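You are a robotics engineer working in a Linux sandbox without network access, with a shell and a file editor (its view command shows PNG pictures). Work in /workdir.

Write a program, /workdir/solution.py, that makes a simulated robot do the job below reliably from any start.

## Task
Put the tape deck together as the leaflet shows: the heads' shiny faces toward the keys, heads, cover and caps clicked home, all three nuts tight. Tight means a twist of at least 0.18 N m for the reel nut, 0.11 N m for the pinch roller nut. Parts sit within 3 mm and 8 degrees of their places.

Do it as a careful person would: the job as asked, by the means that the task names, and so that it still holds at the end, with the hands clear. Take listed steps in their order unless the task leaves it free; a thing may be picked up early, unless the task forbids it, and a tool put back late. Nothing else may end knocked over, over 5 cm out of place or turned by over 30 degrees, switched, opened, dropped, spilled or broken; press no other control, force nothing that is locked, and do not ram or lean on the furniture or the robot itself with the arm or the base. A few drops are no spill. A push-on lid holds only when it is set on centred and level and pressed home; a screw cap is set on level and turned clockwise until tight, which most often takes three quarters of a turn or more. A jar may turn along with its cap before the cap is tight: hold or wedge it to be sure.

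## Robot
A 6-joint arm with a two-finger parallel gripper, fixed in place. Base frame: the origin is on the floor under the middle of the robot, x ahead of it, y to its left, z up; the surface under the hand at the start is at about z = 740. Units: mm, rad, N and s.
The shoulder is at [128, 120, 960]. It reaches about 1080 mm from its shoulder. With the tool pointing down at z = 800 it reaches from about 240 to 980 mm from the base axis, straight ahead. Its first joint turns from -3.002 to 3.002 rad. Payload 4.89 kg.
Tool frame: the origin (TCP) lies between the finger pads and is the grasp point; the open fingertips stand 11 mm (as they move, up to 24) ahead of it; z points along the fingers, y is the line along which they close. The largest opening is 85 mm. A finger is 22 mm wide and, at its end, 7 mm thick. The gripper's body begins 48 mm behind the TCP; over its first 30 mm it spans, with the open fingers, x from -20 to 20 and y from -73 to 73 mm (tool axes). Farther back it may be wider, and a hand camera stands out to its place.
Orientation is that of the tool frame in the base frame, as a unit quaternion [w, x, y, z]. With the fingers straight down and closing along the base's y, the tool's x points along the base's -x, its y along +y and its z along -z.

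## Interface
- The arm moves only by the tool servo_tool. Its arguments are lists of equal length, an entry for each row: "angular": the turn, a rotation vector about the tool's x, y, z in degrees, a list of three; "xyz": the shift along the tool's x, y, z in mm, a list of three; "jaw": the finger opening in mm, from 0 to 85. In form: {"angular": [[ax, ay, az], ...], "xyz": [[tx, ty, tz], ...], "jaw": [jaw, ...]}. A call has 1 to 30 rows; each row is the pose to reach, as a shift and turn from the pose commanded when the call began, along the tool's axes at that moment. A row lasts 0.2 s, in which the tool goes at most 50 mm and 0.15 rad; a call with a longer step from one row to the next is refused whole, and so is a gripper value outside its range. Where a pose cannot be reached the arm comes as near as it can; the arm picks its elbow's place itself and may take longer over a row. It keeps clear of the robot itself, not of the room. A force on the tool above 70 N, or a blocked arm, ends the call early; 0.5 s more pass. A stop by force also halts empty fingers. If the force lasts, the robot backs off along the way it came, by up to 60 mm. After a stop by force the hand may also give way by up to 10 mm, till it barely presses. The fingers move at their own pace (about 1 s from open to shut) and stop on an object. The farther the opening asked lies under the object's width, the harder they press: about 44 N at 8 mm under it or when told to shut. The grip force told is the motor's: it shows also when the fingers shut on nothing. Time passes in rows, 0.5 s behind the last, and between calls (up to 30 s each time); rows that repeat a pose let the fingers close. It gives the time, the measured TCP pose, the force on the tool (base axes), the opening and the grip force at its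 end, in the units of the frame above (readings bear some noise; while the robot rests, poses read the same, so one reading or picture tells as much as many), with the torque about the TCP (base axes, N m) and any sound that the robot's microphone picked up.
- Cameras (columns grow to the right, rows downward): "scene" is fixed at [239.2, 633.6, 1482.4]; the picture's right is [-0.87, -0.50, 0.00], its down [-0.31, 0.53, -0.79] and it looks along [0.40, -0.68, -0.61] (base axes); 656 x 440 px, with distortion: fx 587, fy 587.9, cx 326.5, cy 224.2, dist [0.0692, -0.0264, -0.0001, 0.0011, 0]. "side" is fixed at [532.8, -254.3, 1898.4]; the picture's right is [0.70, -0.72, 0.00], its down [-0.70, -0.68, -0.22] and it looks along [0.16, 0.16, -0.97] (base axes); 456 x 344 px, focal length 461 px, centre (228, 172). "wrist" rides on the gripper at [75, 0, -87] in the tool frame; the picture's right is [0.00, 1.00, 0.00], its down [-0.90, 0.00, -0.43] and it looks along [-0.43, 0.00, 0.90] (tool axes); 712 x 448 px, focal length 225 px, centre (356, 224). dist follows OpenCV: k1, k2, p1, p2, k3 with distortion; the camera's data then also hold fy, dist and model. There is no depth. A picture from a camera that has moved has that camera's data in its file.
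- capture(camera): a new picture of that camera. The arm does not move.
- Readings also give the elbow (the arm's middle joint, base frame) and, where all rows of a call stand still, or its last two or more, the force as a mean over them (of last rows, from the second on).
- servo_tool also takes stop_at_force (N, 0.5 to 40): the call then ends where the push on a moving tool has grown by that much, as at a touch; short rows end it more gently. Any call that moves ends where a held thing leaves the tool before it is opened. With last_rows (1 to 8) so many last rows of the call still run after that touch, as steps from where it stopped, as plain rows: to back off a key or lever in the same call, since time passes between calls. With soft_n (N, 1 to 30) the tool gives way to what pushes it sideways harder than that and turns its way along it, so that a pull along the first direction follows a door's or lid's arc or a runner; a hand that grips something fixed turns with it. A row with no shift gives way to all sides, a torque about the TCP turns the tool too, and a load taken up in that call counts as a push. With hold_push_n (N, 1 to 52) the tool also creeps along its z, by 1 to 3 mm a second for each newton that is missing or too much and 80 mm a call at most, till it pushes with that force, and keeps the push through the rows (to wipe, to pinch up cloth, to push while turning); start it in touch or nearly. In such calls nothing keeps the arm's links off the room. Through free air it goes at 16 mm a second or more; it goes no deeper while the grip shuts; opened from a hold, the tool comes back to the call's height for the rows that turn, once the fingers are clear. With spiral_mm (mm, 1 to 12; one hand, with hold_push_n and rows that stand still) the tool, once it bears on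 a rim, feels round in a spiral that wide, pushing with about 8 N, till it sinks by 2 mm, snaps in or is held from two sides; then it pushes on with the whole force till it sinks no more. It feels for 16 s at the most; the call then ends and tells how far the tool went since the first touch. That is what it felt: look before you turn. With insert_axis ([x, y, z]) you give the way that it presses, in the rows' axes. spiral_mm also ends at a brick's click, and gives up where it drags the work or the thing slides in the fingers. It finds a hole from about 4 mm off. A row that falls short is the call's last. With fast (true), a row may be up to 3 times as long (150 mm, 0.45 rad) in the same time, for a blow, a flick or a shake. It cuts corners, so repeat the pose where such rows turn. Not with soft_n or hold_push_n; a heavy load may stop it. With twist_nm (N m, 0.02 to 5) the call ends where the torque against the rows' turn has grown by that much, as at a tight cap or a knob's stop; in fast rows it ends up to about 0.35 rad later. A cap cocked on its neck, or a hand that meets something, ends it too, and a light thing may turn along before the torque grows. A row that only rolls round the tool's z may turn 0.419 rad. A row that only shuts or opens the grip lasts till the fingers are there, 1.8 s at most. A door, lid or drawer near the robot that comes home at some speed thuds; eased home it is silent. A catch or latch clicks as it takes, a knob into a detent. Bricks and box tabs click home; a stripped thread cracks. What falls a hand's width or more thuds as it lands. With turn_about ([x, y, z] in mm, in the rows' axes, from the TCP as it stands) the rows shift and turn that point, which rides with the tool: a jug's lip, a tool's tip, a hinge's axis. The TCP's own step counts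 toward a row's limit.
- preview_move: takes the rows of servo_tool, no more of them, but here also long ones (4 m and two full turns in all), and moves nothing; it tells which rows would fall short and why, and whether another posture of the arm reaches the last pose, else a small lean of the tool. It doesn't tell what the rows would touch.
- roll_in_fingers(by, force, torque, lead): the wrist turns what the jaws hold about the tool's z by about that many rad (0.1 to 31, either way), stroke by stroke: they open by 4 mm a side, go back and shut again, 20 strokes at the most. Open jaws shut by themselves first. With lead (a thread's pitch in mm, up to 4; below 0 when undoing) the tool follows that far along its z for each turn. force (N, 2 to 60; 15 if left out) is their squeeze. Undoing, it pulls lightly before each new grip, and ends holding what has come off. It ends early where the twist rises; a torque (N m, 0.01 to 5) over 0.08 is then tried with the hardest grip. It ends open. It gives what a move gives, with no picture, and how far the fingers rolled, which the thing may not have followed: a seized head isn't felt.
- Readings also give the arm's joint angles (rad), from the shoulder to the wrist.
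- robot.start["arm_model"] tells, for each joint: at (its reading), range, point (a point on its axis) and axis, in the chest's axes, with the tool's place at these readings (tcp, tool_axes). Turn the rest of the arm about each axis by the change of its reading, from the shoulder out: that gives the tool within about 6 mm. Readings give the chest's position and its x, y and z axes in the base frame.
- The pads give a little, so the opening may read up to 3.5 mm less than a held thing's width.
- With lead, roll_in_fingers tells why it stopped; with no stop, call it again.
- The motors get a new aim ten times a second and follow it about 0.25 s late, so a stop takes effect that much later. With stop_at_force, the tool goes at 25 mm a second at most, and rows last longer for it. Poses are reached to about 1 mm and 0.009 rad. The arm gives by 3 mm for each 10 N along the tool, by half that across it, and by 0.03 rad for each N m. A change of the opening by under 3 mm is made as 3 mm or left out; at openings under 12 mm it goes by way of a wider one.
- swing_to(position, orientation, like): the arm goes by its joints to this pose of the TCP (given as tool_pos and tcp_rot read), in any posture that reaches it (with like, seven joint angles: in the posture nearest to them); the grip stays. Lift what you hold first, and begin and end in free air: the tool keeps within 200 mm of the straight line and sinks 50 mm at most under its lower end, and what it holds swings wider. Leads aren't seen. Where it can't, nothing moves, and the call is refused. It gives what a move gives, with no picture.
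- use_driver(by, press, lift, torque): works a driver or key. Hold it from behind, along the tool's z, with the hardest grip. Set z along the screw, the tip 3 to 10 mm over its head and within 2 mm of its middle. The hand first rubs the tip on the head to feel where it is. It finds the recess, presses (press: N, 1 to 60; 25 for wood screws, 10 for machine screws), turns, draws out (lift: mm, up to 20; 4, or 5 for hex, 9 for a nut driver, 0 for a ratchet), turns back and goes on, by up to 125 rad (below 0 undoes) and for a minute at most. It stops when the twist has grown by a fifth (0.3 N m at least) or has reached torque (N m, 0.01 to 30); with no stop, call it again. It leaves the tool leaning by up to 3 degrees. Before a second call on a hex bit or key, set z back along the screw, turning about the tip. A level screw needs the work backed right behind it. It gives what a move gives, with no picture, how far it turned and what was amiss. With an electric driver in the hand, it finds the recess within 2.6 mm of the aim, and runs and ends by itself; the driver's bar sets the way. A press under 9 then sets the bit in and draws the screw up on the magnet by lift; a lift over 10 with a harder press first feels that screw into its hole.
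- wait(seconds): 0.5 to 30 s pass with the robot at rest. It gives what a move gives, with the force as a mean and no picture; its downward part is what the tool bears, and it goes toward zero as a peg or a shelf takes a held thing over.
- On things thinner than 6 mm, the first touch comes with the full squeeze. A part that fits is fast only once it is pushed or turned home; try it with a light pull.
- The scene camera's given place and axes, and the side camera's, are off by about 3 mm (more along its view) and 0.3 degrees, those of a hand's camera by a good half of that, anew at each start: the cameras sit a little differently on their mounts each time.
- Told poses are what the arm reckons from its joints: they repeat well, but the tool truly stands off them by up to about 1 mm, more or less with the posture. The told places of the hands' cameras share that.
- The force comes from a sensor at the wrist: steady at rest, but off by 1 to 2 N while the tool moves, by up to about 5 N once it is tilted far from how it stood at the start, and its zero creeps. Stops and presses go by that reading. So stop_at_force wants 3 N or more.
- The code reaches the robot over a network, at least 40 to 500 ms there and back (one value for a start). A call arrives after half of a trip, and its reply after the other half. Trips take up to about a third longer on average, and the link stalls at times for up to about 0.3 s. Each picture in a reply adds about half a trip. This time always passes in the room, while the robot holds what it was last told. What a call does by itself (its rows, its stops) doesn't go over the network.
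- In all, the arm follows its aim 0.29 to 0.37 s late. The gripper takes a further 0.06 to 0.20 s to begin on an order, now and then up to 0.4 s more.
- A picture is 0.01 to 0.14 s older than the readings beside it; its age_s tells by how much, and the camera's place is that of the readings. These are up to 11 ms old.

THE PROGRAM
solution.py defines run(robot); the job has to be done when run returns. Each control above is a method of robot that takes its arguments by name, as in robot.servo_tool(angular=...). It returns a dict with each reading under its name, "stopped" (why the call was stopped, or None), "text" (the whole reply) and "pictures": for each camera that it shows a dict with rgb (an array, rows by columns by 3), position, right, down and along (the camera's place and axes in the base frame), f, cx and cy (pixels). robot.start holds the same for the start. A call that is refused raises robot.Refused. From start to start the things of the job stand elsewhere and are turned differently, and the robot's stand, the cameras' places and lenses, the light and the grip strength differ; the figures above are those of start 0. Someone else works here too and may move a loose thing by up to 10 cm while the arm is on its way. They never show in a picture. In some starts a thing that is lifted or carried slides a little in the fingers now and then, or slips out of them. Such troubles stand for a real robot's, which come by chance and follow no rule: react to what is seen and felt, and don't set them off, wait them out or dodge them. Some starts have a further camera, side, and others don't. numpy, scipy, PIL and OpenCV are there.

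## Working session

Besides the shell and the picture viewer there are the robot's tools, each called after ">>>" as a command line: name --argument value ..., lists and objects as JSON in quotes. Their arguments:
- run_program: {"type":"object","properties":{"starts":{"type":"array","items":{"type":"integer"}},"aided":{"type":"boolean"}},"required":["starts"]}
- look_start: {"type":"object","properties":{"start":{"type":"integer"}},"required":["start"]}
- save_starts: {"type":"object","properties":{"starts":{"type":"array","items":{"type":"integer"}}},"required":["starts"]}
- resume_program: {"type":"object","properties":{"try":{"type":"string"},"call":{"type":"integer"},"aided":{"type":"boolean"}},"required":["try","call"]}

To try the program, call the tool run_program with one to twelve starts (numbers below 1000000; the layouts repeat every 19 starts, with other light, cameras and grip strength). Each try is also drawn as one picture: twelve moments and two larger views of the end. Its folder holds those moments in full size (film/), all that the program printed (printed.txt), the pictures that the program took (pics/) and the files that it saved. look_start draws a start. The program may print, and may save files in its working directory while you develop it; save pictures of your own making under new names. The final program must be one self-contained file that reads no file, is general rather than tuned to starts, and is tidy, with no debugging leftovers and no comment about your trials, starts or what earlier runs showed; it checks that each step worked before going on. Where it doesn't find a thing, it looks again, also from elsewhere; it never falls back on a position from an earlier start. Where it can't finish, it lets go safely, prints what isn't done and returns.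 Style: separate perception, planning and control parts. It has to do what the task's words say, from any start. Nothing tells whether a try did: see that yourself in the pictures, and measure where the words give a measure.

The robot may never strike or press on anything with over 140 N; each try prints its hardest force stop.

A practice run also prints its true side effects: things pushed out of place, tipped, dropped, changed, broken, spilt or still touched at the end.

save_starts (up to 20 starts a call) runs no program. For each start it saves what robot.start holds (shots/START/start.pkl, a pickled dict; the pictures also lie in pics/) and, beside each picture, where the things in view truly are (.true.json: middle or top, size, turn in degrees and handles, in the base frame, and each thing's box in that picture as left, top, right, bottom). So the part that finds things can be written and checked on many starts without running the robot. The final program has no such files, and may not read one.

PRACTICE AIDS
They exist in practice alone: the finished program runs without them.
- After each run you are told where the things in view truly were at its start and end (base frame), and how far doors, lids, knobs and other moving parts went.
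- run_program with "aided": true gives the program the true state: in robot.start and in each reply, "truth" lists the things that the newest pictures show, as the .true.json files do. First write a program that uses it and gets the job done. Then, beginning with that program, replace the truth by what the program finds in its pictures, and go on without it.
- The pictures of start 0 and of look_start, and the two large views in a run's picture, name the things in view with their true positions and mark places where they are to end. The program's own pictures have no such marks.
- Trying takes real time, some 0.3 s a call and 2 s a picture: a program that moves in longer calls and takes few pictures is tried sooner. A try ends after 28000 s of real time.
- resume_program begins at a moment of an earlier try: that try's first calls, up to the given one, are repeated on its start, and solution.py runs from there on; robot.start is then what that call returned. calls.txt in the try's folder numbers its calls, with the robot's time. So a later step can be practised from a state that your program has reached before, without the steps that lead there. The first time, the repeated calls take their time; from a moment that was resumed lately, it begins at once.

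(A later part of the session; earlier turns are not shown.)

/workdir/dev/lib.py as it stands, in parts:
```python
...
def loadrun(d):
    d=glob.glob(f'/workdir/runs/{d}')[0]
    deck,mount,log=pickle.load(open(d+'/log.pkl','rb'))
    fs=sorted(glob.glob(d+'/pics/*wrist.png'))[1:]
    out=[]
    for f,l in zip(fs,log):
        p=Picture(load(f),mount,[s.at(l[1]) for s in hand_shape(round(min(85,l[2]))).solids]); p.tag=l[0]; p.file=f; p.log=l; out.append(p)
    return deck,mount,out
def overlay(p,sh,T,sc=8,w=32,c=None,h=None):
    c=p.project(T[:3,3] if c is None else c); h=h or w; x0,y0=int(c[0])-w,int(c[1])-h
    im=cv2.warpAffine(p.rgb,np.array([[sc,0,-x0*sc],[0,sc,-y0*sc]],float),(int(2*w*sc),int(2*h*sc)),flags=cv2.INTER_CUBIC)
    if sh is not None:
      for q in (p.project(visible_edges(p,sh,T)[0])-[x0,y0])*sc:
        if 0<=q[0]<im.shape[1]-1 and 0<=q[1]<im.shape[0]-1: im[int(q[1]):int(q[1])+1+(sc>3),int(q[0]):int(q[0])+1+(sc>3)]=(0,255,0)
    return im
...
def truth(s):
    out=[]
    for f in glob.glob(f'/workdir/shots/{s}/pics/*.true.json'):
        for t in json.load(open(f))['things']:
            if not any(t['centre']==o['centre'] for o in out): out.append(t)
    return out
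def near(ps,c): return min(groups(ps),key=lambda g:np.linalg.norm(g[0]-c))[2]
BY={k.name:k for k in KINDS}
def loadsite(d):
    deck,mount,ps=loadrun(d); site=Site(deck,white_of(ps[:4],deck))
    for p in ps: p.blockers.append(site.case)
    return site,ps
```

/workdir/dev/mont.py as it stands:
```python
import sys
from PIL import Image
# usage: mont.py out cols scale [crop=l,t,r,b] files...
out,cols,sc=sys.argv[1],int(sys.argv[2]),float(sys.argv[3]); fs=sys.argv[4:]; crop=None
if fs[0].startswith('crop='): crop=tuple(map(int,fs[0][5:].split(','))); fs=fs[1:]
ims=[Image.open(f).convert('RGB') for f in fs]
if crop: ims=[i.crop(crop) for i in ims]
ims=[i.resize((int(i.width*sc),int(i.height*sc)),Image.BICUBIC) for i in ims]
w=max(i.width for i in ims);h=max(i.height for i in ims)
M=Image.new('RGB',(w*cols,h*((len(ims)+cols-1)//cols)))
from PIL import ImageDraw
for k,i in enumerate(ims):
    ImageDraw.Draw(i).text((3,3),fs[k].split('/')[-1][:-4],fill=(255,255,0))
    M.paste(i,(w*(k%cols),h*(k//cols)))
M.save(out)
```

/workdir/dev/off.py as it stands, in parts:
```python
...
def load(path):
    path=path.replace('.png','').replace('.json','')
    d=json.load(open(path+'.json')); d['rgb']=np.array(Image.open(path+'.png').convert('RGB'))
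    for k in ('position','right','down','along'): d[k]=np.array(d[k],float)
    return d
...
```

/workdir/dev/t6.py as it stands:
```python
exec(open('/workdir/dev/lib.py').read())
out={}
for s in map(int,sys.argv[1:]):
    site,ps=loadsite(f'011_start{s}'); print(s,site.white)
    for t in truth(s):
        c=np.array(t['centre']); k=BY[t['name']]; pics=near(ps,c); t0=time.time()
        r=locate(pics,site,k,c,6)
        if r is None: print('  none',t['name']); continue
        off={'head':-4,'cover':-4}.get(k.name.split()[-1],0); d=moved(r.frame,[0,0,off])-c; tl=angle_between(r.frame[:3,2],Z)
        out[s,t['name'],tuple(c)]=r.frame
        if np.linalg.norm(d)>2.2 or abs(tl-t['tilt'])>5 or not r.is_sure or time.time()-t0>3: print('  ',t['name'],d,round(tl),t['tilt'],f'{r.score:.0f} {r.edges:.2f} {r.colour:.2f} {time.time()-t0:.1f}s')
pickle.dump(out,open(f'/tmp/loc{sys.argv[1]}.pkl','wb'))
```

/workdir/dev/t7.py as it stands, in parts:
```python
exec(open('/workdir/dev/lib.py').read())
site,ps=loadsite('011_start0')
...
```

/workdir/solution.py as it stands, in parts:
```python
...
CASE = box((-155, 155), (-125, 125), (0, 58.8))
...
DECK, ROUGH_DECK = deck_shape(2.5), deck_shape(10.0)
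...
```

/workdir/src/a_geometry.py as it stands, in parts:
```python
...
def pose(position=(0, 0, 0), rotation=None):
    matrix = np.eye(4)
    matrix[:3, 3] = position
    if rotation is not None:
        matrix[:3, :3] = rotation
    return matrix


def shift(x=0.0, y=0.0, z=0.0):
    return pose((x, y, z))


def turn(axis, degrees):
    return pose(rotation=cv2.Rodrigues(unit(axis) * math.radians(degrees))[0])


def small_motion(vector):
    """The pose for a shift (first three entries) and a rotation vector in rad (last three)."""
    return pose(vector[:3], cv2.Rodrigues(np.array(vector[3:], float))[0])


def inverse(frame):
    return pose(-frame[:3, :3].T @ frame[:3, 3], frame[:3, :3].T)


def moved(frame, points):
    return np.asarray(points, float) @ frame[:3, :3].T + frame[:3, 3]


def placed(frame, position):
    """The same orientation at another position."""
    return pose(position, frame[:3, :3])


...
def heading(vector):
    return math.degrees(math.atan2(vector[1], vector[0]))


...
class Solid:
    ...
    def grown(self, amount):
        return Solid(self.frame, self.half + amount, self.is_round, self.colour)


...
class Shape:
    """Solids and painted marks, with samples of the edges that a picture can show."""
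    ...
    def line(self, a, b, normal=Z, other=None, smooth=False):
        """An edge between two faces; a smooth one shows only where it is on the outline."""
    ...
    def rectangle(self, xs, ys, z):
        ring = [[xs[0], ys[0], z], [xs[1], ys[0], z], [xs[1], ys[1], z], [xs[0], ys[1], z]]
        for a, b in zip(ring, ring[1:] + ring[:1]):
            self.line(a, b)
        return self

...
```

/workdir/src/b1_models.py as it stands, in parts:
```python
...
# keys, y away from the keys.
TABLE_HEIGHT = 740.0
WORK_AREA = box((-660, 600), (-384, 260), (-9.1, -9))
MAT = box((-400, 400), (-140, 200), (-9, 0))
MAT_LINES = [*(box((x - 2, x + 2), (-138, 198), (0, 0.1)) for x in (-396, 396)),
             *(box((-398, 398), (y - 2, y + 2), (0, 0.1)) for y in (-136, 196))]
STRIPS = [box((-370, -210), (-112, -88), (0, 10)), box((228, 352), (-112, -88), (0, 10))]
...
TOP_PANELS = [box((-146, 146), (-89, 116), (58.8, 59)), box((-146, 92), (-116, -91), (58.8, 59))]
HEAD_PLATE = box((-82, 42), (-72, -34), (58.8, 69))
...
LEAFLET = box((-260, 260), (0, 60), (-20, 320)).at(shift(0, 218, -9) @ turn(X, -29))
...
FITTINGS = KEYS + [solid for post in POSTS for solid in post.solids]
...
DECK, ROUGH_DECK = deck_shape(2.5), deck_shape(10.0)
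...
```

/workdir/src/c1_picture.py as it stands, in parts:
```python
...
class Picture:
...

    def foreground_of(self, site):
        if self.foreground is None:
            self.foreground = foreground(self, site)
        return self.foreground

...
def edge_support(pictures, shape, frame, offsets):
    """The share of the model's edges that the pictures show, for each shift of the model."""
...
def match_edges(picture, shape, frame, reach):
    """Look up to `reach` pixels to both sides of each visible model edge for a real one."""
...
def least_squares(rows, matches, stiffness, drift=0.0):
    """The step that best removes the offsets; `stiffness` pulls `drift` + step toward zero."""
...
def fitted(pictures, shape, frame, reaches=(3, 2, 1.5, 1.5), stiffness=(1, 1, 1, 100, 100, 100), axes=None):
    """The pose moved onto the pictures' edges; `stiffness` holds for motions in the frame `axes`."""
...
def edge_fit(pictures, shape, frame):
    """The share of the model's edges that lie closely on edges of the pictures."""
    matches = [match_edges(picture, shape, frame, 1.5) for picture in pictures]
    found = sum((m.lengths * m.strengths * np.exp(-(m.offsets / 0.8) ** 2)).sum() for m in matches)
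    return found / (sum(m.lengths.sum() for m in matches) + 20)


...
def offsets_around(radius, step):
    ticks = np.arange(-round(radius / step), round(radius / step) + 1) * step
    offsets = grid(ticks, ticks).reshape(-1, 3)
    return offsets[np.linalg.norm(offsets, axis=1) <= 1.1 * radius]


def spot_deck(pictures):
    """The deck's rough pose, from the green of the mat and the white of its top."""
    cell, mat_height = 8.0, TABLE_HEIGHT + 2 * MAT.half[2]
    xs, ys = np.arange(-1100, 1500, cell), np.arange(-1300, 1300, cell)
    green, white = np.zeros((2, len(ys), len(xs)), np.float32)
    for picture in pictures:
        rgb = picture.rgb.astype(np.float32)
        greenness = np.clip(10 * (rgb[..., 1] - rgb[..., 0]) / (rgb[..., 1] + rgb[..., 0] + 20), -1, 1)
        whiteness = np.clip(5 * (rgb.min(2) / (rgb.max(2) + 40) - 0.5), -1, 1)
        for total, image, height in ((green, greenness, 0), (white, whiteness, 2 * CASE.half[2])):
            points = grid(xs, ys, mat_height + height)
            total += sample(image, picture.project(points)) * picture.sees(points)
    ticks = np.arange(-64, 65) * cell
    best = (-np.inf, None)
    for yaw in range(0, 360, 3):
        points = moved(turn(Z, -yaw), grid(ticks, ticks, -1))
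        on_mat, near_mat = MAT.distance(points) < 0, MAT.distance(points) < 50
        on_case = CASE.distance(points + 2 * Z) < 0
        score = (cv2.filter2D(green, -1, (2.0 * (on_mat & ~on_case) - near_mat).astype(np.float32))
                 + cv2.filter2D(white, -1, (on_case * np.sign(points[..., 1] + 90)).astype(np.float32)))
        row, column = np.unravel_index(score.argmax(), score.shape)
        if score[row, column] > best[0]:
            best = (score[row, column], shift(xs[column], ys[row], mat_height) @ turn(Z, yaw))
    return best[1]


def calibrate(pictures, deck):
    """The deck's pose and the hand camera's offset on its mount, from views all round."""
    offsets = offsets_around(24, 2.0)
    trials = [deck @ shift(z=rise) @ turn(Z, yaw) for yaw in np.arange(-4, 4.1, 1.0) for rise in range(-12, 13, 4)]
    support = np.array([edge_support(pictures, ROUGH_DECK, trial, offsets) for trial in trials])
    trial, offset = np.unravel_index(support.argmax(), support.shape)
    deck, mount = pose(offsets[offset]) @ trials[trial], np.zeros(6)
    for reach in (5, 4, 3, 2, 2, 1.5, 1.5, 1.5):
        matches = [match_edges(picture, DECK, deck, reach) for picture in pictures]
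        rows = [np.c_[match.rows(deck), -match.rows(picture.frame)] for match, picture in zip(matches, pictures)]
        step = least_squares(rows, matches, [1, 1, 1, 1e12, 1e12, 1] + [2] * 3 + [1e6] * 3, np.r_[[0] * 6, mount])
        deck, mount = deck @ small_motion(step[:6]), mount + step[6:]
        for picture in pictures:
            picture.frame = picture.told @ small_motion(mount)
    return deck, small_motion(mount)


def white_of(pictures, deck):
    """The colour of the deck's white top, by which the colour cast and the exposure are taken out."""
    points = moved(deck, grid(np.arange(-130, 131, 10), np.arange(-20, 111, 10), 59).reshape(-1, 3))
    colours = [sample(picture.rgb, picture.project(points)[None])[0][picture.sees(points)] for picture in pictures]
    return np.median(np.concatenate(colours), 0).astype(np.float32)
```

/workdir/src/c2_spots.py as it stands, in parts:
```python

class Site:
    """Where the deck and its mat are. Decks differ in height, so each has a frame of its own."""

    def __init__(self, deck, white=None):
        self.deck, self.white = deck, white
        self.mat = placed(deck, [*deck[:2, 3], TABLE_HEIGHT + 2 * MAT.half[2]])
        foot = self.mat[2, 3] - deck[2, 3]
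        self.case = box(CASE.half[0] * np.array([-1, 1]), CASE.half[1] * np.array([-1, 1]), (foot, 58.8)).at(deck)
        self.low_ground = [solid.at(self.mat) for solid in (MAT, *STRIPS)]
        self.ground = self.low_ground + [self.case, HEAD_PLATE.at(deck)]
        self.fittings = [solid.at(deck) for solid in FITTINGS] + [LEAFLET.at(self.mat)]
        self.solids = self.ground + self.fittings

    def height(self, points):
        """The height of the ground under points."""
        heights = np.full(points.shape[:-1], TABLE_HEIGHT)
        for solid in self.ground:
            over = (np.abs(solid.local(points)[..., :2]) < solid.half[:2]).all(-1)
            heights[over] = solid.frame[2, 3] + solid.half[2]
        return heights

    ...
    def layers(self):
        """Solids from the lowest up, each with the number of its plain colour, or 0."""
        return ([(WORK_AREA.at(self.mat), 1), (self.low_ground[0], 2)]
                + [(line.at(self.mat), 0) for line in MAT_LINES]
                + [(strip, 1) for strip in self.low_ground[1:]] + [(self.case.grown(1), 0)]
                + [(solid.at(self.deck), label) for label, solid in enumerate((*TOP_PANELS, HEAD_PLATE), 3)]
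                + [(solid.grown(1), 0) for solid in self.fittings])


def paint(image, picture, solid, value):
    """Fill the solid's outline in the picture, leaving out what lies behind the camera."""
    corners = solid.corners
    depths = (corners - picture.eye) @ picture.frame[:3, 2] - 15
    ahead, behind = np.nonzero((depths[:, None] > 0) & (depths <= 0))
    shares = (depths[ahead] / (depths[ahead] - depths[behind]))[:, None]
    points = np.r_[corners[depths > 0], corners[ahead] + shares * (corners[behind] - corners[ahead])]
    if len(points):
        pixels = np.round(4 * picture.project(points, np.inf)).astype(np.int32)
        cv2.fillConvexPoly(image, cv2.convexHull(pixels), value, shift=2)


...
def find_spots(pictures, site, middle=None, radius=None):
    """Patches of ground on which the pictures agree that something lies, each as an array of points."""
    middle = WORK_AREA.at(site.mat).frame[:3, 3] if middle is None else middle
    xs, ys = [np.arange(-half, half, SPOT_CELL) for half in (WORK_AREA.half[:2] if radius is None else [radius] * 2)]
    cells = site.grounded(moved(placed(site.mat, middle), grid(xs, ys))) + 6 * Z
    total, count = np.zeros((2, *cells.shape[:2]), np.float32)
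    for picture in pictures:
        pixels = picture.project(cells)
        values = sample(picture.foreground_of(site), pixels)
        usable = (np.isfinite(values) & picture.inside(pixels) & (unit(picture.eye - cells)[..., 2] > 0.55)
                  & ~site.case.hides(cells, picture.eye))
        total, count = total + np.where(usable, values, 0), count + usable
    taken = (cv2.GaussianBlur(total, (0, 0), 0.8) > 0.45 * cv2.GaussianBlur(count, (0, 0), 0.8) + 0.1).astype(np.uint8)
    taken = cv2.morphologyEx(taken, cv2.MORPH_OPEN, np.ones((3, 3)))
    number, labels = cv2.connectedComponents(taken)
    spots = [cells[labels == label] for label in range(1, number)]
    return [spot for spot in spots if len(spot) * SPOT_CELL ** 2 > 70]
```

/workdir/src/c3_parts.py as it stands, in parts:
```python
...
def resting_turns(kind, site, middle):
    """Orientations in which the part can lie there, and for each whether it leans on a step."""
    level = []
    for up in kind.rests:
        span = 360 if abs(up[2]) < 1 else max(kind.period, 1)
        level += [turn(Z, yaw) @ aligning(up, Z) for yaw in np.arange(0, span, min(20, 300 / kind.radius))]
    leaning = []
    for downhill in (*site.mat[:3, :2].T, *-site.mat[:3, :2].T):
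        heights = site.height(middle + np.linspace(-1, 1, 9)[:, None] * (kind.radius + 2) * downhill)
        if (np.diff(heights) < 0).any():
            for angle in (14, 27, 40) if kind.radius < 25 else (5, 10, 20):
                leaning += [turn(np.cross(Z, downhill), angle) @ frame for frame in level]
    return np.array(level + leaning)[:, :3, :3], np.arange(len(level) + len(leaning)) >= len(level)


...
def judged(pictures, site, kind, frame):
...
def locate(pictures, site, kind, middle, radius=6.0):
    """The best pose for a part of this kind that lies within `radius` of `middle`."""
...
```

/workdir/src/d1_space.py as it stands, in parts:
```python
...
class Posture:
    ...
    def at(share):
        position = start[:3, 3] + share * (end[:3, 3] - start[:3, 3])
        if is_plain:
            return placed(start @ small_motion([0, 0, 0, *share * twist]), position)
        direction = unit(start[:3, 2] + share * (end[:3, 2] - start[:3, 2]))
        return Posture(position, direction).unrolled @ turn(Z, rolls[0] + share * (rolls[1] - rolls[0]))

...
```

```bash
cd /workdir && cat > dev/t8.py <<'E'
exec(open('/workdir/dev/lib.py').read())
def marks(step,w=0.9,a=396,y0=-136,y1=196):
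    shape=Shape([],step,hidden=[CASE])
    for e in (-w,w): shape.rectangle((-a-e,a+e),(y0-e,y1+e),0.05)
    return shape
MK=marks(6.0)
def calib2(pictures,deck,mount0,use):
    mount=np.zeros(6)
    for p in pictures: p.frame=p.told.copy()
    for reach in (4,3,2,2,1.5,1.5,1.5,1.5):
        mat=placed(deck,[*deck[:2,3],749.])
        rows,ms=[],[]
        for p in pictures:
            m=match_edges(p,DECK,deck,reach); ms.append(m); rows.append(np.c_[m.rows(deck),-m.rows(p.frame)])
            if use:
                m=match_edges(p,MK,mat,reach); ms.append(m); rows.append(np.c_[m.rows(deck)*[1,1,0,0,0,1],-m.rows(p.frame)])
        step=least_squares(rows,ms,[1,1,1,1e12,1e12,1]+[2]*3+[1e6]*3,np.r_[[0]*6,mount])
        deck,mount=deck@small_motion(step[:6]),mount+step[6:]
        for p in pictures: p.frame=p.told@small_motion(mount)
    return deck,mount
for s in (0,1,2,3,4,7,8,9,11,13,15,17):
    deck,mount,ps=loadrun(f'011_start{s}'); ps=ps[:16]
    print(s,deck[:3,3],mount[:3,3])
    for n,use in ((16,0),(4,1),(16,1)):
        d,m=calib2(ps[:n],deck,mount,use); mat=placed(d,[*d[:2,3],749.])
        print('   ',n,use,d[:3,3],round(heading(d[:3,0]),2),m[:3],np.degrees(m[3:]),round(edge_fit(ps[:4],DECK,d),2),round(edge_fit(ps[:n],MK,mat),2))
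E
python dev/t8.py
```

```text
0 [785.9  -70.63 748.09] [1.42 0.22 0.53]
    16 0 [785.89 -70.71 747.67] -90.03 [ 1.19 -0.1   0.92] [-0.13  0.14  0.06] 0.73 0.56
    4 1 [785.93 -70.61 748.04] -90.01 [ 1.61 -0.16  0.51] [-0.17  0.02  0.03] 0.74 0.47
    16 1 [785.87 -70.73 748.05] -90.03 [1.27 0.09 0.54] [-0.12  0.11  0.06] 0.73 0.58
1 [785.15 -19.69 745.08] [0.08 1.13 0.81]
    16 0 [785.16 -19.83 748.67] -89.98 [ 0.29  2.2  -2.53] [ 0.07 -0.03  0.08] 0.72 0.43
    4 1 [785.16 -19.7  745.73] -89.9 [0.06 1.35 0.17] [0.09 0.06 0.01] 0.73 0.4
    16 1 [785.22 -19.82 746.08] -90.0 [ 0.29  1.39 -0.09] [ 0.11 -0.02  0.09] 0.72 0.46
2 [735.82  81.05 748.36] [-0.82 -0.97 -0.02]
    16 0 [735.86  81.   750.31] -89.98 [-0.87 -0.36 -1.88] [ 0.12 -0.09 -0.03] 0.77 0.48
    4 1 [735.84  81.01 748.2 ] -89.96 [-0.93 -1.62 -0.01] [-0.05 -0.07 -0.05] 0.75 0.41
    16 1 [735.87  81.01 749.3 ] -89.98 [-0.94 -0.91 -0.94] [ 0.07 -0.08 -0.03] 0.76 0.49
3 [568.57 471.34 750.07] [0.84 0.88 0.19]
    16 0 [568.61 471.24 748.51] -44.98 [0.87 0.39 1.64] [-0.03  0.02  0.1 ] 0.77 0.58
    4 1 [568.58 471.34 748.88] -44.88 [0.97 0.11 1.2 ] [-0.12  0.02  0.02] 0.76 0.39
    16 1 [568.64 471.26 748.52] -44.99 [0.9  0.11 1.61] [-0.1   0.02  0.1 ] 0.76 0.59
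4 [785.19 -21.02 747.25] [-0.37  0.29 -0.56]
    16 0 [785.18 -21.03 748.74] -90.03 [-0.37  0.78 -1.97] [ 0.2   0.05 -0.11] 0.74 0.51
    4 1 [785.21 -21.03 747.08] -90.13 [ 0.06  0.08 -0.41] [ 0.16 -0.1  -0.04] 0.73 0.4
    16 1 [785.21 -21.01 748.25] -90.03 [-0.38  0.48 -1.53] [ 0.17  0.05 -0.11] 0.74 0.54
7 [533.86 577.18 750.54] [-0.49 -2.85 -1.33]
    16 0 [533.84 577.02 748.51] -45.02 [-0.1  -2.7  -0.25] [-0.02 -0.13  0.05] 0.78 0.57
    4 1 [533.89 577.15 747.9 ] -44.98 [-0.34 -3.62  0.68] [-0.21 -0.02 -0.03] 0.71 0.48
    16 1 [533.85 577.08 748.49] -45.01 [-0.12 -3.03 -0.2 ] [-0.1  -0.12  0.04] 0.77 0.58
8 [684.78  30.63 750.79] [-0.08 -0.82 -0.46]
    16 0 [684.73  30.54 748.82] -89.99 [-0.16 -1.72  1.14] [ 0.04 -0.11  0.05] 0.76 0.52
    4 1 [684.77  30.64 749.77] -89.89 [-0.17 -1.2   0.46] [ 0.13 -0.08 -0.05] 0.78 0.38
    16 1 [684.7   30.54 749.61] -89.99 [-0.17 -1.48  0.4 ] [ 0.04 -0.11  0.05] 0.75 0.53
9 [685.    29.05 747.6 ] [-0.83 -1.51 -0.31]
    16 0 [685.01  28.97 748.33] -90.03 [-0.69 -1.58 -1.04] [-0.06 -0.03  0.06] 0.73 0.54
    4 1 [685.    29.06 748.26] -89.95 [-0.88 -1.4  -0.97] [-0.02  0.03  0.  ] 0.73 0.47
    16 1 [685.02  29.01 748.72] -90.01 [-0.71 -1.81 -1.43] [-0.16 -0.02  0.05] 0.71 0.54
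11 [685.54 -70.75 751.06] [ 0.22  0.71 -0.01]
    16 0 [685.53 -70.75 750.23] -89.99 [ 0.18 -0.    0.55] [0.02 0.15 0.09] 0.68 0.43
    4 1 [685.55 -70.69 749.95] -89.91 [ 0.48 -0.08  0.91] [0.03 0.09 0.03] 0.68 0.33
    16 1 [685.53 -70.73 750.14] -89.98 [ 0.29 -0.3   0.59] [-0.06  0.12  0.09] 0.67 0.45
13 [735.39  28.97 742.6 ] [ 0.03 -1.42 -0.66]
    16 0 [735.41  29.04 747.76] -90.01 [-0.24  0.41 -5.41] [-0.    0.31 -0.05] 0.74 0.52
    4 1 [735.37  28.98 744.92] -90.15 [ 0.04 -0.72 -2.9 ] [-0.05  0.19  0.07] 0.75 0.4
    16 1 [735.47  29.02 745.51] -90.02 [-0.14 -0.45 -3.31] [-0.02  0.28 -0.05] 0.74 0.53
15 [736.21 -20.08 748.44] [-0.82  0.34 -0.14]
    16 0 [736.14 -20.06 749.14] -89.96 [-0.71  0.46 -0.87] [-0.08  0.16  0.04] 0.77 0.54
    4 1 [736.22 -20.09 747.81] -89.96 [-0.87  0.09  0.43] [-0.03  0.2   0.05] 0.79 0.49
    16 1 [736.17 -20.04 748.  ] -89.97 [-0.75 -0.    0.18] [-0.09  0.17  0.04] 0.77 0.58
17 [684.68 -20.87 752.82] [-2.5   2.11  0.11]
    16 0 [684.3  -20.69 749.85] -90.0 [-2.63  1.32  2.68] [ 0.04 -0.08  0.08] 0.75 0.49
    4 1 [684.32 -20.66 749.3 ] -89.92 [-2.73  1.18  3.28] [ 0.07 -0.01 -0.01] 0.74 0.37
    16 1 [684.3  -20.69 749.21] -90.01 [-2.7   1.04  3.24] [ 0.03 -0.06  0.08] 0.75 0.51
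```

```bash
cd /workdir && python - <<'E'
import re
p='src/c1_picture.py'; s=open(p).read()
a=s.index('def calibrate('); b=s.index('def white_of(')
s=s[:a]+'''def calibrate(pictures, deck):
    """The deck's pose and the hand camera's offset on its mount, from views all round."""
    offsets = offsets_around(24, 2.0)
    trials = [deck @ turn(Z, yaw) for yaw in np.arange(-4, 4.1, 1.0)]
    support = np.array([edge_support(pictures, ROUGH_DECK, trial, offsets) for trial in trials])
    trial, offset = np.unravel_index(support.argmax(), support.shape)
    deck, mount = pose(offsets[offset]) @ trials[trial], np.zeros(6)
    for reach in (5, 4, 3, 2, 2, 1.5, 1.5, 1.5, 1.5):
        for picture in pictures:
            picture.frame = picture.told @ small_motion(mount)
        matches = [match_edges(picture, DECK, deck, reach) for picture in pictures]
        rows = [np.c_[match.rows(deck), -match.rows(picture.frame)] for match, picture in zip(matches, pictures)]
        step = least_squares(rows, matches, [1, 1, 1e9, 1e12, 1e12, 1] + [2] * 3 + [1e6] * 3, np.r_[[0] * 6, mount])
        deck, mount = deck @ small_motion(step[:6]), mount + step[6:]
    return deck, small_motion(mount)


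'''+s[b:]
s=s.replace("cell, mat_height = 8.0, TABLE_HEIGHT + 2 * MAT.half[2]","cell = 8.0").replace("mat_height","MAT_HEIGHT")
s=s.replace('''    def foreground_of(self''','''    def tidy(self):
        """Drop what was worked out from the picture, to save memory."""
        self.evidence = None
        for name in ("gradient", "light", "edge_maps"):
            self.__dict__.pop(name, None)

    def foreground_of(self''')
open(p,'w').write(s)
p='src/b1_models.py'; s=open(p).read()
s=s.replace("TABLE_HEIGHT = 740.0","TABLE_HEIGHT, MAT_HEIGHT = 740.0, 749.0")
open(p,'w').write(s)
p='src/c2_spots.py'; s=open(p).read()
a=s.index('class Site'); b=s.index('    def height(')
s=s[:a]+'''class Site:
    """The things that stay where they are: the deck, its mat with the two strips, and the leaflet."""

    def __init__(self, deck, white=None):
        self.deck, self.white = deck, white
        self.mat, *self.strips, self.case, self.plate = self.ground = [
            solid.at(deck) for solid in (MAT, *STRIPS, CASE, HEAD_PLATE)]
        self.fittings = [solid.at(deck) for solid in (*FITTINGS, LEAFLET)]
        self.solids = self.ground + self.fittings

'''+s[b:]
a=s.index('        return ([(WORK_AREA'); b=s.index('def paint(')
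s=s[:a]+'''        return ([(WORK_AREA.at(self.deck), 1), (self.mat, 2)] + [(line.at(self.deck), 0) for line in MAT_LINES]
                + [(strip, 1) for strip in self.strips] + [(self.case.grown(1), 0)]
                + [(solid.at(self.deck), label) for label, solid in enumerate((*TOP_PANELS, HEAD_PLATE), 3)]
                + [(solid.grown(1), 0) for solid in self.fittings])


'''+s[b:]
s=s.replace("WORK_AREA.at(site.mat)","WORK_AREA.at(site.deck)").replace("placed(site.mat, middle)","placed(site.deck, middle)")
open(p,'w').write(s)
for p in ('src/c3_parts.py','src/d1_space.py'):
    s=open(p).read().replace("site.mat[","site.deck["); open(p,'w').write(s)
p='dev/lib.py'; s=open(p).read()
s=s[:s.index('def loadsite')]+'''def loadsite(d):
    deck,mount,ps=loadrun(d); c='/tmp/cal_'+d+'.pkl'
    if not os.path.exists(c):
        for p in ps: p.frame=p.told
        pickle.dump(calibrate(ps[:16],placed(deck,[*deck[:2,3],749.])),open(c,'wb'))
    deck,mount=pickle.load(open(c,'rb'))
    for p in ps: p.frame=p.told@mount; p.tidy()
    site=Site(deck,white_of(ps[:4],deck))
    for p in ps: p.blockers.append(site.case)
    return site,ps
'''
open(p,'w').write(s)
p='dev/t6.py'; s=open(p).read()
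s=s.replace("        if r is None","        [p.tidy() for p in pics]\n        if r is None").replace(">2.2 or",">1.9 or").replace("print(s,site.white)","print(s,site.white,site.deck[:3,3])")
open(p,'w').write(s)
E
export OMP_NUM_THREADS=1 OPENBLAS_NUM_THREADS=1
(python dev/t6.py 0 1 2 3 4 7 > /tmp/o1.txt 2>&1 & python dev/t6.py 8 9 11 13 15 17 > /tmp/o2.txt 2>&1; wait); cat /tmp/o1.txt /tmp/o2.txt
```

```text
0 [200. 190. 179.] [785.87 -70.72 749.  ]
   pinch roller [ 1.65 -0.49  1.2 ] 0 0 168 0.63 0.33 0.4s
   reel nut [ 1.38 -0.5   1.27] 0 0 152 0.56 0.59 0.4s
   head cover [ 0.14 -0.48  3.82] 0 0 192 0.39 -0.05 10.4s
1 [196.  188.5 178.5] [785.16 -19.83 749.  ]
2 [254. 252. 222.] [735.87  81.   749.  ]
   guide roller [0.6  1.72 0.84] 0 0 108 0.61 0.25 0.3s
   take-up reel [0.98 0.97 0.76] 0 0 168 0.62 -0.31 0.7s
   guide roller [1.15 1.88 0.56] 29 31 102 0.58 0.39 0.5s
   capstan sleeve [-5.95 -1.96 -4.12] 90 0 -19 0.09 -1.00 0.4s
   roller cap [0.16 0.63 1.36] 9 0 50 0.39 0.53 0.6s
   reel nut [0.88 1.18 1.45] 0 0 141 0.54 0.52 0.4s
   roller cap [ 1.48  1.3  -0.47] 5 0 72 0.58 0.47 0.6s
   playback head [0.63 1.52 0.96] 90 90 130 0.53 0.60 1.3s
   head cover [1.68 1.06 0.19] 89 90 490 0.59 0.56 3.3s
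3 [216. 201. 179.] [568.61 471.23 749.  ]
   pinch roller [-0.79  1.29  1.38] 0 0 173 0.67 0.28 0.3s
   reel nut [-0.39  1.2   1.49] 0 0 119 0.57 0.21 0.4s
   head cover [-0.71 -1.17  4.49] 3 0 240 0.41 0.02 8.5s
4 [185. 178. 173.] [785.18 -21.03 749.  ]
   guide roller [ 0.19 -0.52  1.12] 36 35 67 0.56 -0.36 0.6s
   pinch roller [ 0.21 -1.21  1.5 ] 0 0 200 0.70 0.43 0.4s
   head cover [-0.09 -0.76  0.26] 28 27 544 0.61 0.32 5.3s
7 [192. 176. 159.] [533.83 577.01 749.  ]
   pinch roller [0.48 1.21 1.43] 0 0 184 0.69 0.32 0.4s
   head cover [-0.11  0.28  1.13] 180 180 921 0.77 0.55 3.4s
8 [195. 190. 174.] [684.73  30.54 749.  ]
9 [219. 211. 201.] [685.01  28.97 749.  ]
   reel platter [-0.12 -1.47  1.41] 0 0 332 0.62 0.53 0.4s
   capstan sleeve [ 0.   -1.52  0.87] 0 0 71 0.59 -0.11 0.4s
   reel nut [ 0.28 -1.47  1.53] 0 0 132 0.53 0.46 0.4s
   reel nut [ 0.21 -1.24  1.54] 40 40 98 0.59 0.12 0.6s
   head cover [ 0.26 -0.65  1.37] 180 180 677 0.65 0.47 3.2s
11 [229. 214. 196.] [685.53 -70.75 749.  ]
   pinch roller [ 1.42 -1.24  1.28] 0 0 110 0.54 0.03 0.4s
   roller cap [ 1.05 -0.82  1.44] 90 90 68 0.54 0.22 0.5s
   playback head [ 0.83 -1.7   0.39] 90 90 113 0.49 0.37 0.7s
   head cover [-5.86  0.07 10.27] 27 0 -50 0.33 -0.37 9.5s
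13 [193. 184. 167.] [735.49  29.11 749.  ]
   head cover [ 0.27 -0.9   0.67] 90 90 593 0.65 0.20 3.0s
15 [180. 176. 168.] [736.14 -20.06 749.  ]
   reel nut [1.35 0.04 1.54] 0 0 137 0.58 0.36 0.4s
   playback head [1.49 0.5  1.07] 110 111 138 0.58 0.35 1.4s
   head cover [ 1.19 -0.31  0.58] 90 90 529 0.59 0.26 3.1s
17 [213. 197. 172.] [684.3  -20.69 749.  ]
   playback head [-3.57  6.49  0.53] 90 90 127 0.50 0.64 1.3s
   head cover [-3.57  0.24  4.72] 7 0 160 0.39 -0.05 10.0s
```

```bash
cd /workdir && cat > dev/t9.py <<'E'
exec(open('/workdir/dev/lib.py').read())
rows=[]
site,ps=loadsite('011_start17')
t=[t for t in truth(17) if t['name']=='playback head'][0]; c=np.array(t['centre']); pics=near(ps,c); print(t)
for p in pics: print([ (x['name'],x['centre']) for x in p.log[3] if x['name']=='playback head'])
r=locate(pics,site,BY[t['name']],c,6)
rows.append(np.hstack([overlay(p,r.kind.shape,r.frame,sc=6,w=35,h=25) for p in pics]))
for s in (0,11,17):
    site,ps=loadsite(f'011_start{s}')
    t=[t for t in truth(s) if t['name']=='head cover'][0]; c=np.array(t['centre']); pics=near(ps,c); print(t,moved(inverse(site.deck),c))
    F=fitted(pics,COVER.shape,site.deck@shift(290,-100,22.5),(4,3,2,2,1.5),(1, 1, 20, 1e7, 1e7, 100))
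    j=judged(pics,site,COVER,F); print((inverse(site.deck)@F)[:3,3],j.score,j.edges,j.colour)
    rows.append(np.hstack([overlay(p,COVER.shape,F,sc=2,w=105,h=70) for p in pics]))
cv2.imwrite('/tmp/a.png',np.vstack(rows)[...,::-1])
E
python dev/t9.py
```

```text
{'name': 'playback head', 'centre': [615.0, 240.0, 757.0], 'size': [16.0, 18.0, 26.0], 'yaw': -151.0, 'tilt': 90, 'foot_top_z': [749.0, 765.0], 'box': [417, 193, 433, 206]}
[('playback head', [615.0, 240.0, 757.0])]
[('playback head', [615.0, 240.0, 757.0])]
[('playback head', [615.0, 240.0, 757.0])]
{'name': 'head cover', 'centre': [685.0, -360.0, 767.0], 'size': [118.0, 32.0, 33.0], 'yaw': -90.0, 'tilt': 0, 'foot_top_z': [751.0, 784.0], 'box': [176, 234, 258, 257]} [ 289.37 -100.62   18.  ]
[290.09 -99.7   23.28] 501.3261717379549 0.6246225391553277 0.039306739678120595
{'name': 'head cover', 'centre': [585.0, -360.0, 767.0], 'size': [118.0, 32.0, 33.0], 'yaw': -90.0, 'tilt': 0, 'foot_top_z': [751.0, 784.0], 'box': [131, 156, 218, 179]} [ 289.24 -100.58   18.  ]
[290.35 -99.94  22.94] 258.1668315725162 0.5165179373499408 -0.11745367209436493
{'name': 'head cover', 'centre': [585.0, -310.0, 767.0], 'size': [118.0, 32.0, 33.0], 'yaw': -90.0, 'tilt': 0, 'foot_top_z': [751.0, 784.0], 'box': [82, 176, 166, 196]} [289.31 -99.29  18.  ]
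[290.06 -99.95  23.13] 453.3432365579893 0.5832647293276023 0.038413645251060495
```

View /tmp/a.png

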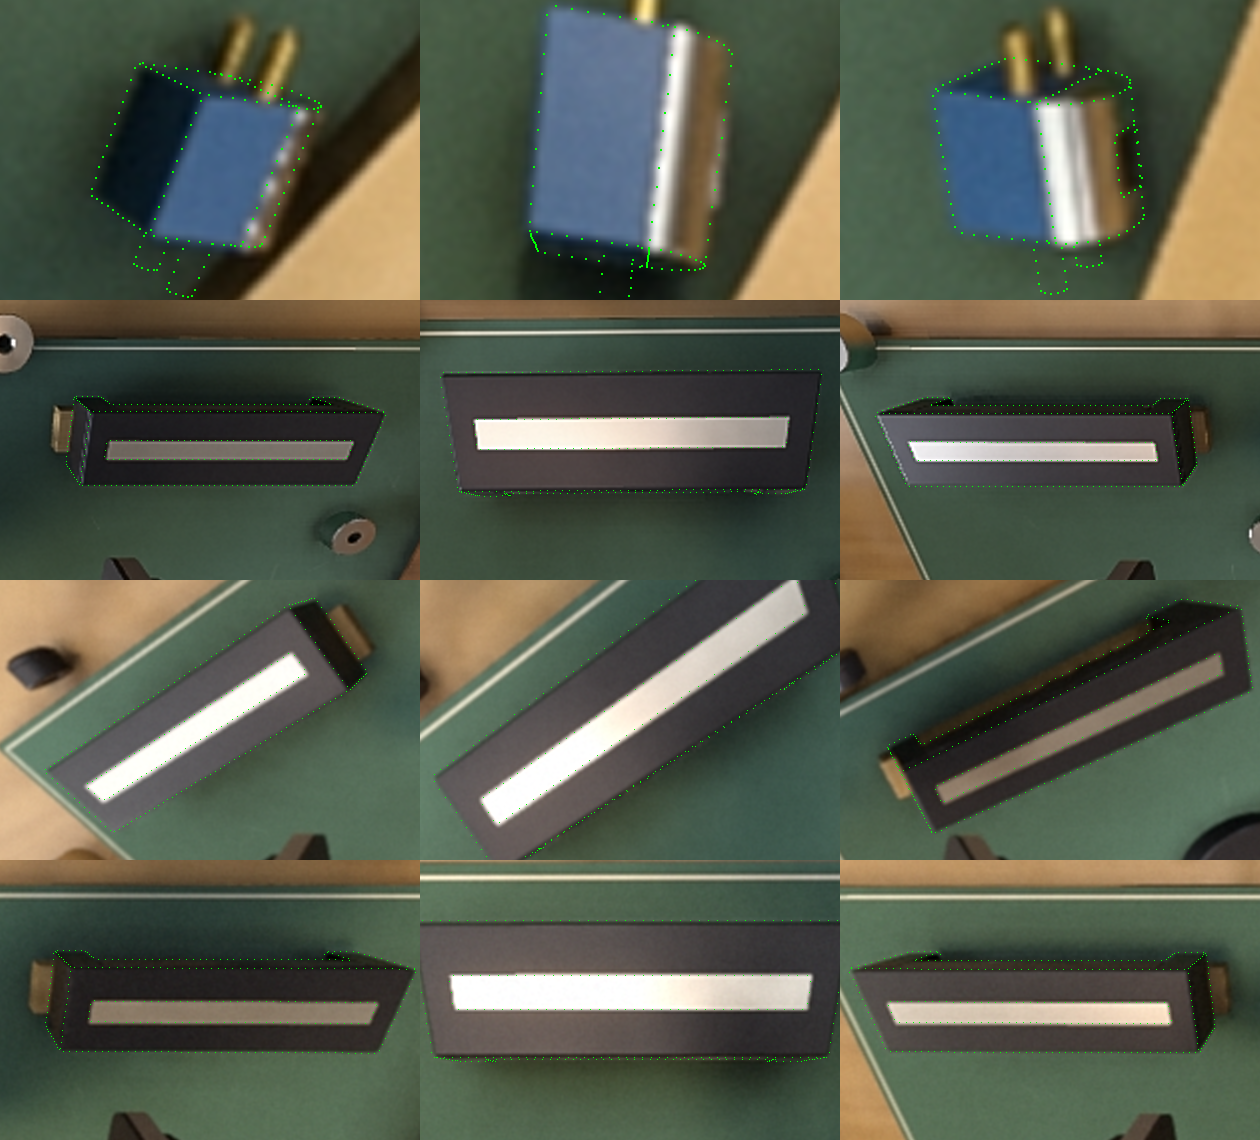

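```bash
cd /workdir && grep -l roll runs/00*/calls.txt; f=$(grep -l roll_in runs/00*/calls.txt | head -1); d=$(dirname $f); tail -12 $f | cut -c1-200; grep -n -A22 "^roll" $d/printed.txt | cut -c1-330 | tail -62
```

```text
runs/007_start0/calls.txt
74 135.5 s servo_tool
75 136.4 s servo_tool
76 136.5 s capture
77 138.3 s servo_tool
78 143.9 s servo_tool
79 144.1 s capture
80 209.4 s roll_in_fingers
81 275.2 s roll_in_fingers
82 317.2 s roll_in_fingers
83 317.3 s capture
84 318.5 s servo_tool
85 318.9 s capture
48:roll t 209.4 dp [0.   0.   8.75] F [-0.2, -0.7, -0.6] T [0.09, -0.03, -0.03] gap 31.5 gf 0.1 {'mean force': [-0.1, -0.47, -0.43], 'fingers rolled': 19.199, 'strokes': 7} 
49-time_s: 209.4
50-tool_pos: [714.0, -144.5, 860.8]
51-tcp_rot: [-0.002, 1.0, 0.005, -0.004]
52-contact_force: [-0.2, -0.7, -0.6]
53-mean force: [-0.1, -0.47, -0.43]
54-ft_torque: [0.09, -0.03, -0.03]
55-finger_gap: 31.5
56-gripper_force: 0.1
57-joint angles: [-0.419, 0.571, 0.0, 1.576, 2.138, 1.571, 2.712]
58-elbow: [273.0, -86.9, 1317.8]
59-chest position: [-0.2, -0.0, 959.9]
60-chest axes: [[1.0, 0.0, 0.0], [0.0, 1.0, 0.0], [0.0, 0.0, 1.0]]
61-fingers rolled: 19.199
62-strokes: 7
63:roll t 275.2 dp [-0.5   0.2   6.55] F [-0.1, -0.2, 0.0] T [0.04, -0.03, -0.03] gap 31.5 gf 0.2 {'mean force': [0.06, -0.36, -0.12], 'fingers rolled': 12.566, 'strokes': 5} 
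64-time_s: 275.2
65-tool_pos: [713.5, -144.3, 858.6]
66-tcp_rot: [-0.002, 1.0, 0.002, 0.003]
67-contact_force: [-0.1, -0.2, 0.0]
68-mean force: [0.06, -0.36, -0.12]
69-ft_torque: [0.04, -0.03, -0.03]
70-finger_gap: 31.5
71-gripper_force: 0.2
72-joint angles: [-0.421, 0.567, 0.0, 1.593, 2.164, 1.566, 2.716]
73-elbow: [272.0, -87.0, 1317.8]
74-chest position: [-0.2, -0.0, 959.9]
75-chest axes: [[1.0, 0.0, 0.0], [0.0, 1.0, 0.0], [0.0, 0.0, 1.0]]
76-fingers rolled: 12.566
77-strokes: 5
78:roll t 317.2 dp [-0.9   0.4   5.75] F [-0.6, 0.2, -0.5] T [-0.03, -0.12, -0.01] gap 31.5 gf 0.2 {'mean force': [-0.7, -0.01, -0.43], 'fingers rolled': 5.445, 'strokes': 4} the twist at the wrist rose to the torque asked for
79-time_s: 317.2
80-tool_pos: [713.1, -144.1, 857.8]
81-tcp_rot: [-0.001, 0.772, 0.635, 0.006]
82-contact_force: [-0.6, 0.2, -0.5]
83-mean force: [-0.7, -0.01, -0.43]
84-ft_torque: [-0.03, -0.12, -0.01]
85-finger_gap: 31.5
86-gripper_force: 0.2
87-joint angles: [-0.422, 0.569, 0.0, 1.595, 2.166, 1.559, 1.342]
88-elbow: [271.0, -87.9, 1318.1]
89-chest position: [-0.2, -0.0, 959.9]
90-chest axes: [[1.0, 0.0, 0.0], [0.0, 1.0, 0.0], [0.0, 0.0, 1.0]]
91-fingers rolled: 5.445
92-strokes: 4
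93-stopped: the twist at the wrist rose to the torque asked for
```

```bash
cd /workdir && sed -n 41,47p runs/007_start0/printed.txt | cut -c1-400; tail -30 runs/007_start0/printed.txt | tail -8 | cut -c1-600; python dev/mont.py /tmp/a.png 3 2 crop=256,130,456,330 $(ls runs/007_start0/pics/*wrist.png | tail -3)
```

```text
spiral t 121.4 dp [ 0.7  1.  -1.2] F [-0.1, -0.7, 0.4] T [0.1, -0.06, 0.0] gap 27.5 gf 43.7 {'mean force': [0.06, 0.32, 5.62], 'the tool went since the first touch': [-2.4, 0.7, -24.4]} stopped in row 10: it sank and bears again, or is held from two sides;
at t 129.1 dp [ 0.65 -0.45  4.85] F [-0.5, -0.7, 0.4] T [0.12, -0.05, 0.01] gap 34.5 gf 0.1 {} stopped in row 4: the force on the tool changed by as much as was aske
grip t 130.7 dp [0.25 0.25 5.15] F [0.2, -0.4, -0.2] T [0.07, 0.02, 0.03] gap 20.8 gf 43.4 {'mean force': [-0.06, -0.43, -0.16]} 
up t 132.1 p [ 740.8 -268.5  899.6] F [-0.4, 0.0, -0.9] T [-0.01, -0.08, -0.02] gap 20.8 gf 43.7 {} 
hover t 136.4 dp [ 0.   -0.3  14.15] F [-0.5, 0.0, 0.6] T [0.1, -0.13, -0.01] gap 20.8 gf 43.4 {} 
down t 138.3 dp [ 0.1   0.5  10.45] F [0.6, -0.4, 0.5] T [0.15, -0.01, 0.0] gap 20.8 gf 44.0 {} stopped in row 5: the force on the tool changed by as much as was aske
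spiral t 143.9 dp [ 0.5   0.6  10.35] F [-1.1, -1.1, 0.2] T [0.07, -0.09, 0.02] gap 20.8 gf 44.0 {'mean force': [0.16, 1.67, 7.61], 'the tool went since the first touch': [0.4, 0.2, -0.1]} stopped in row 10: it sank and bears again, or is held from two sides;
gripper_force: 0.2
joint angles: [-0.422, 0.569, 0.0, 1.595, 2.166, 1.559, 1.342]
elbow: [271.0, -87.9, 1318.1]
chest position: [-0.2, -0.0, 959.9]
chest axes: [[1.0, 0.0, 0.0], [0.0, 1.0, 0.0], [0.0, 0.0, 1.0]]
fingers rolled: 5.445
strokes: 4
stopped: the twist at the wrist rose to the torque asked for
```

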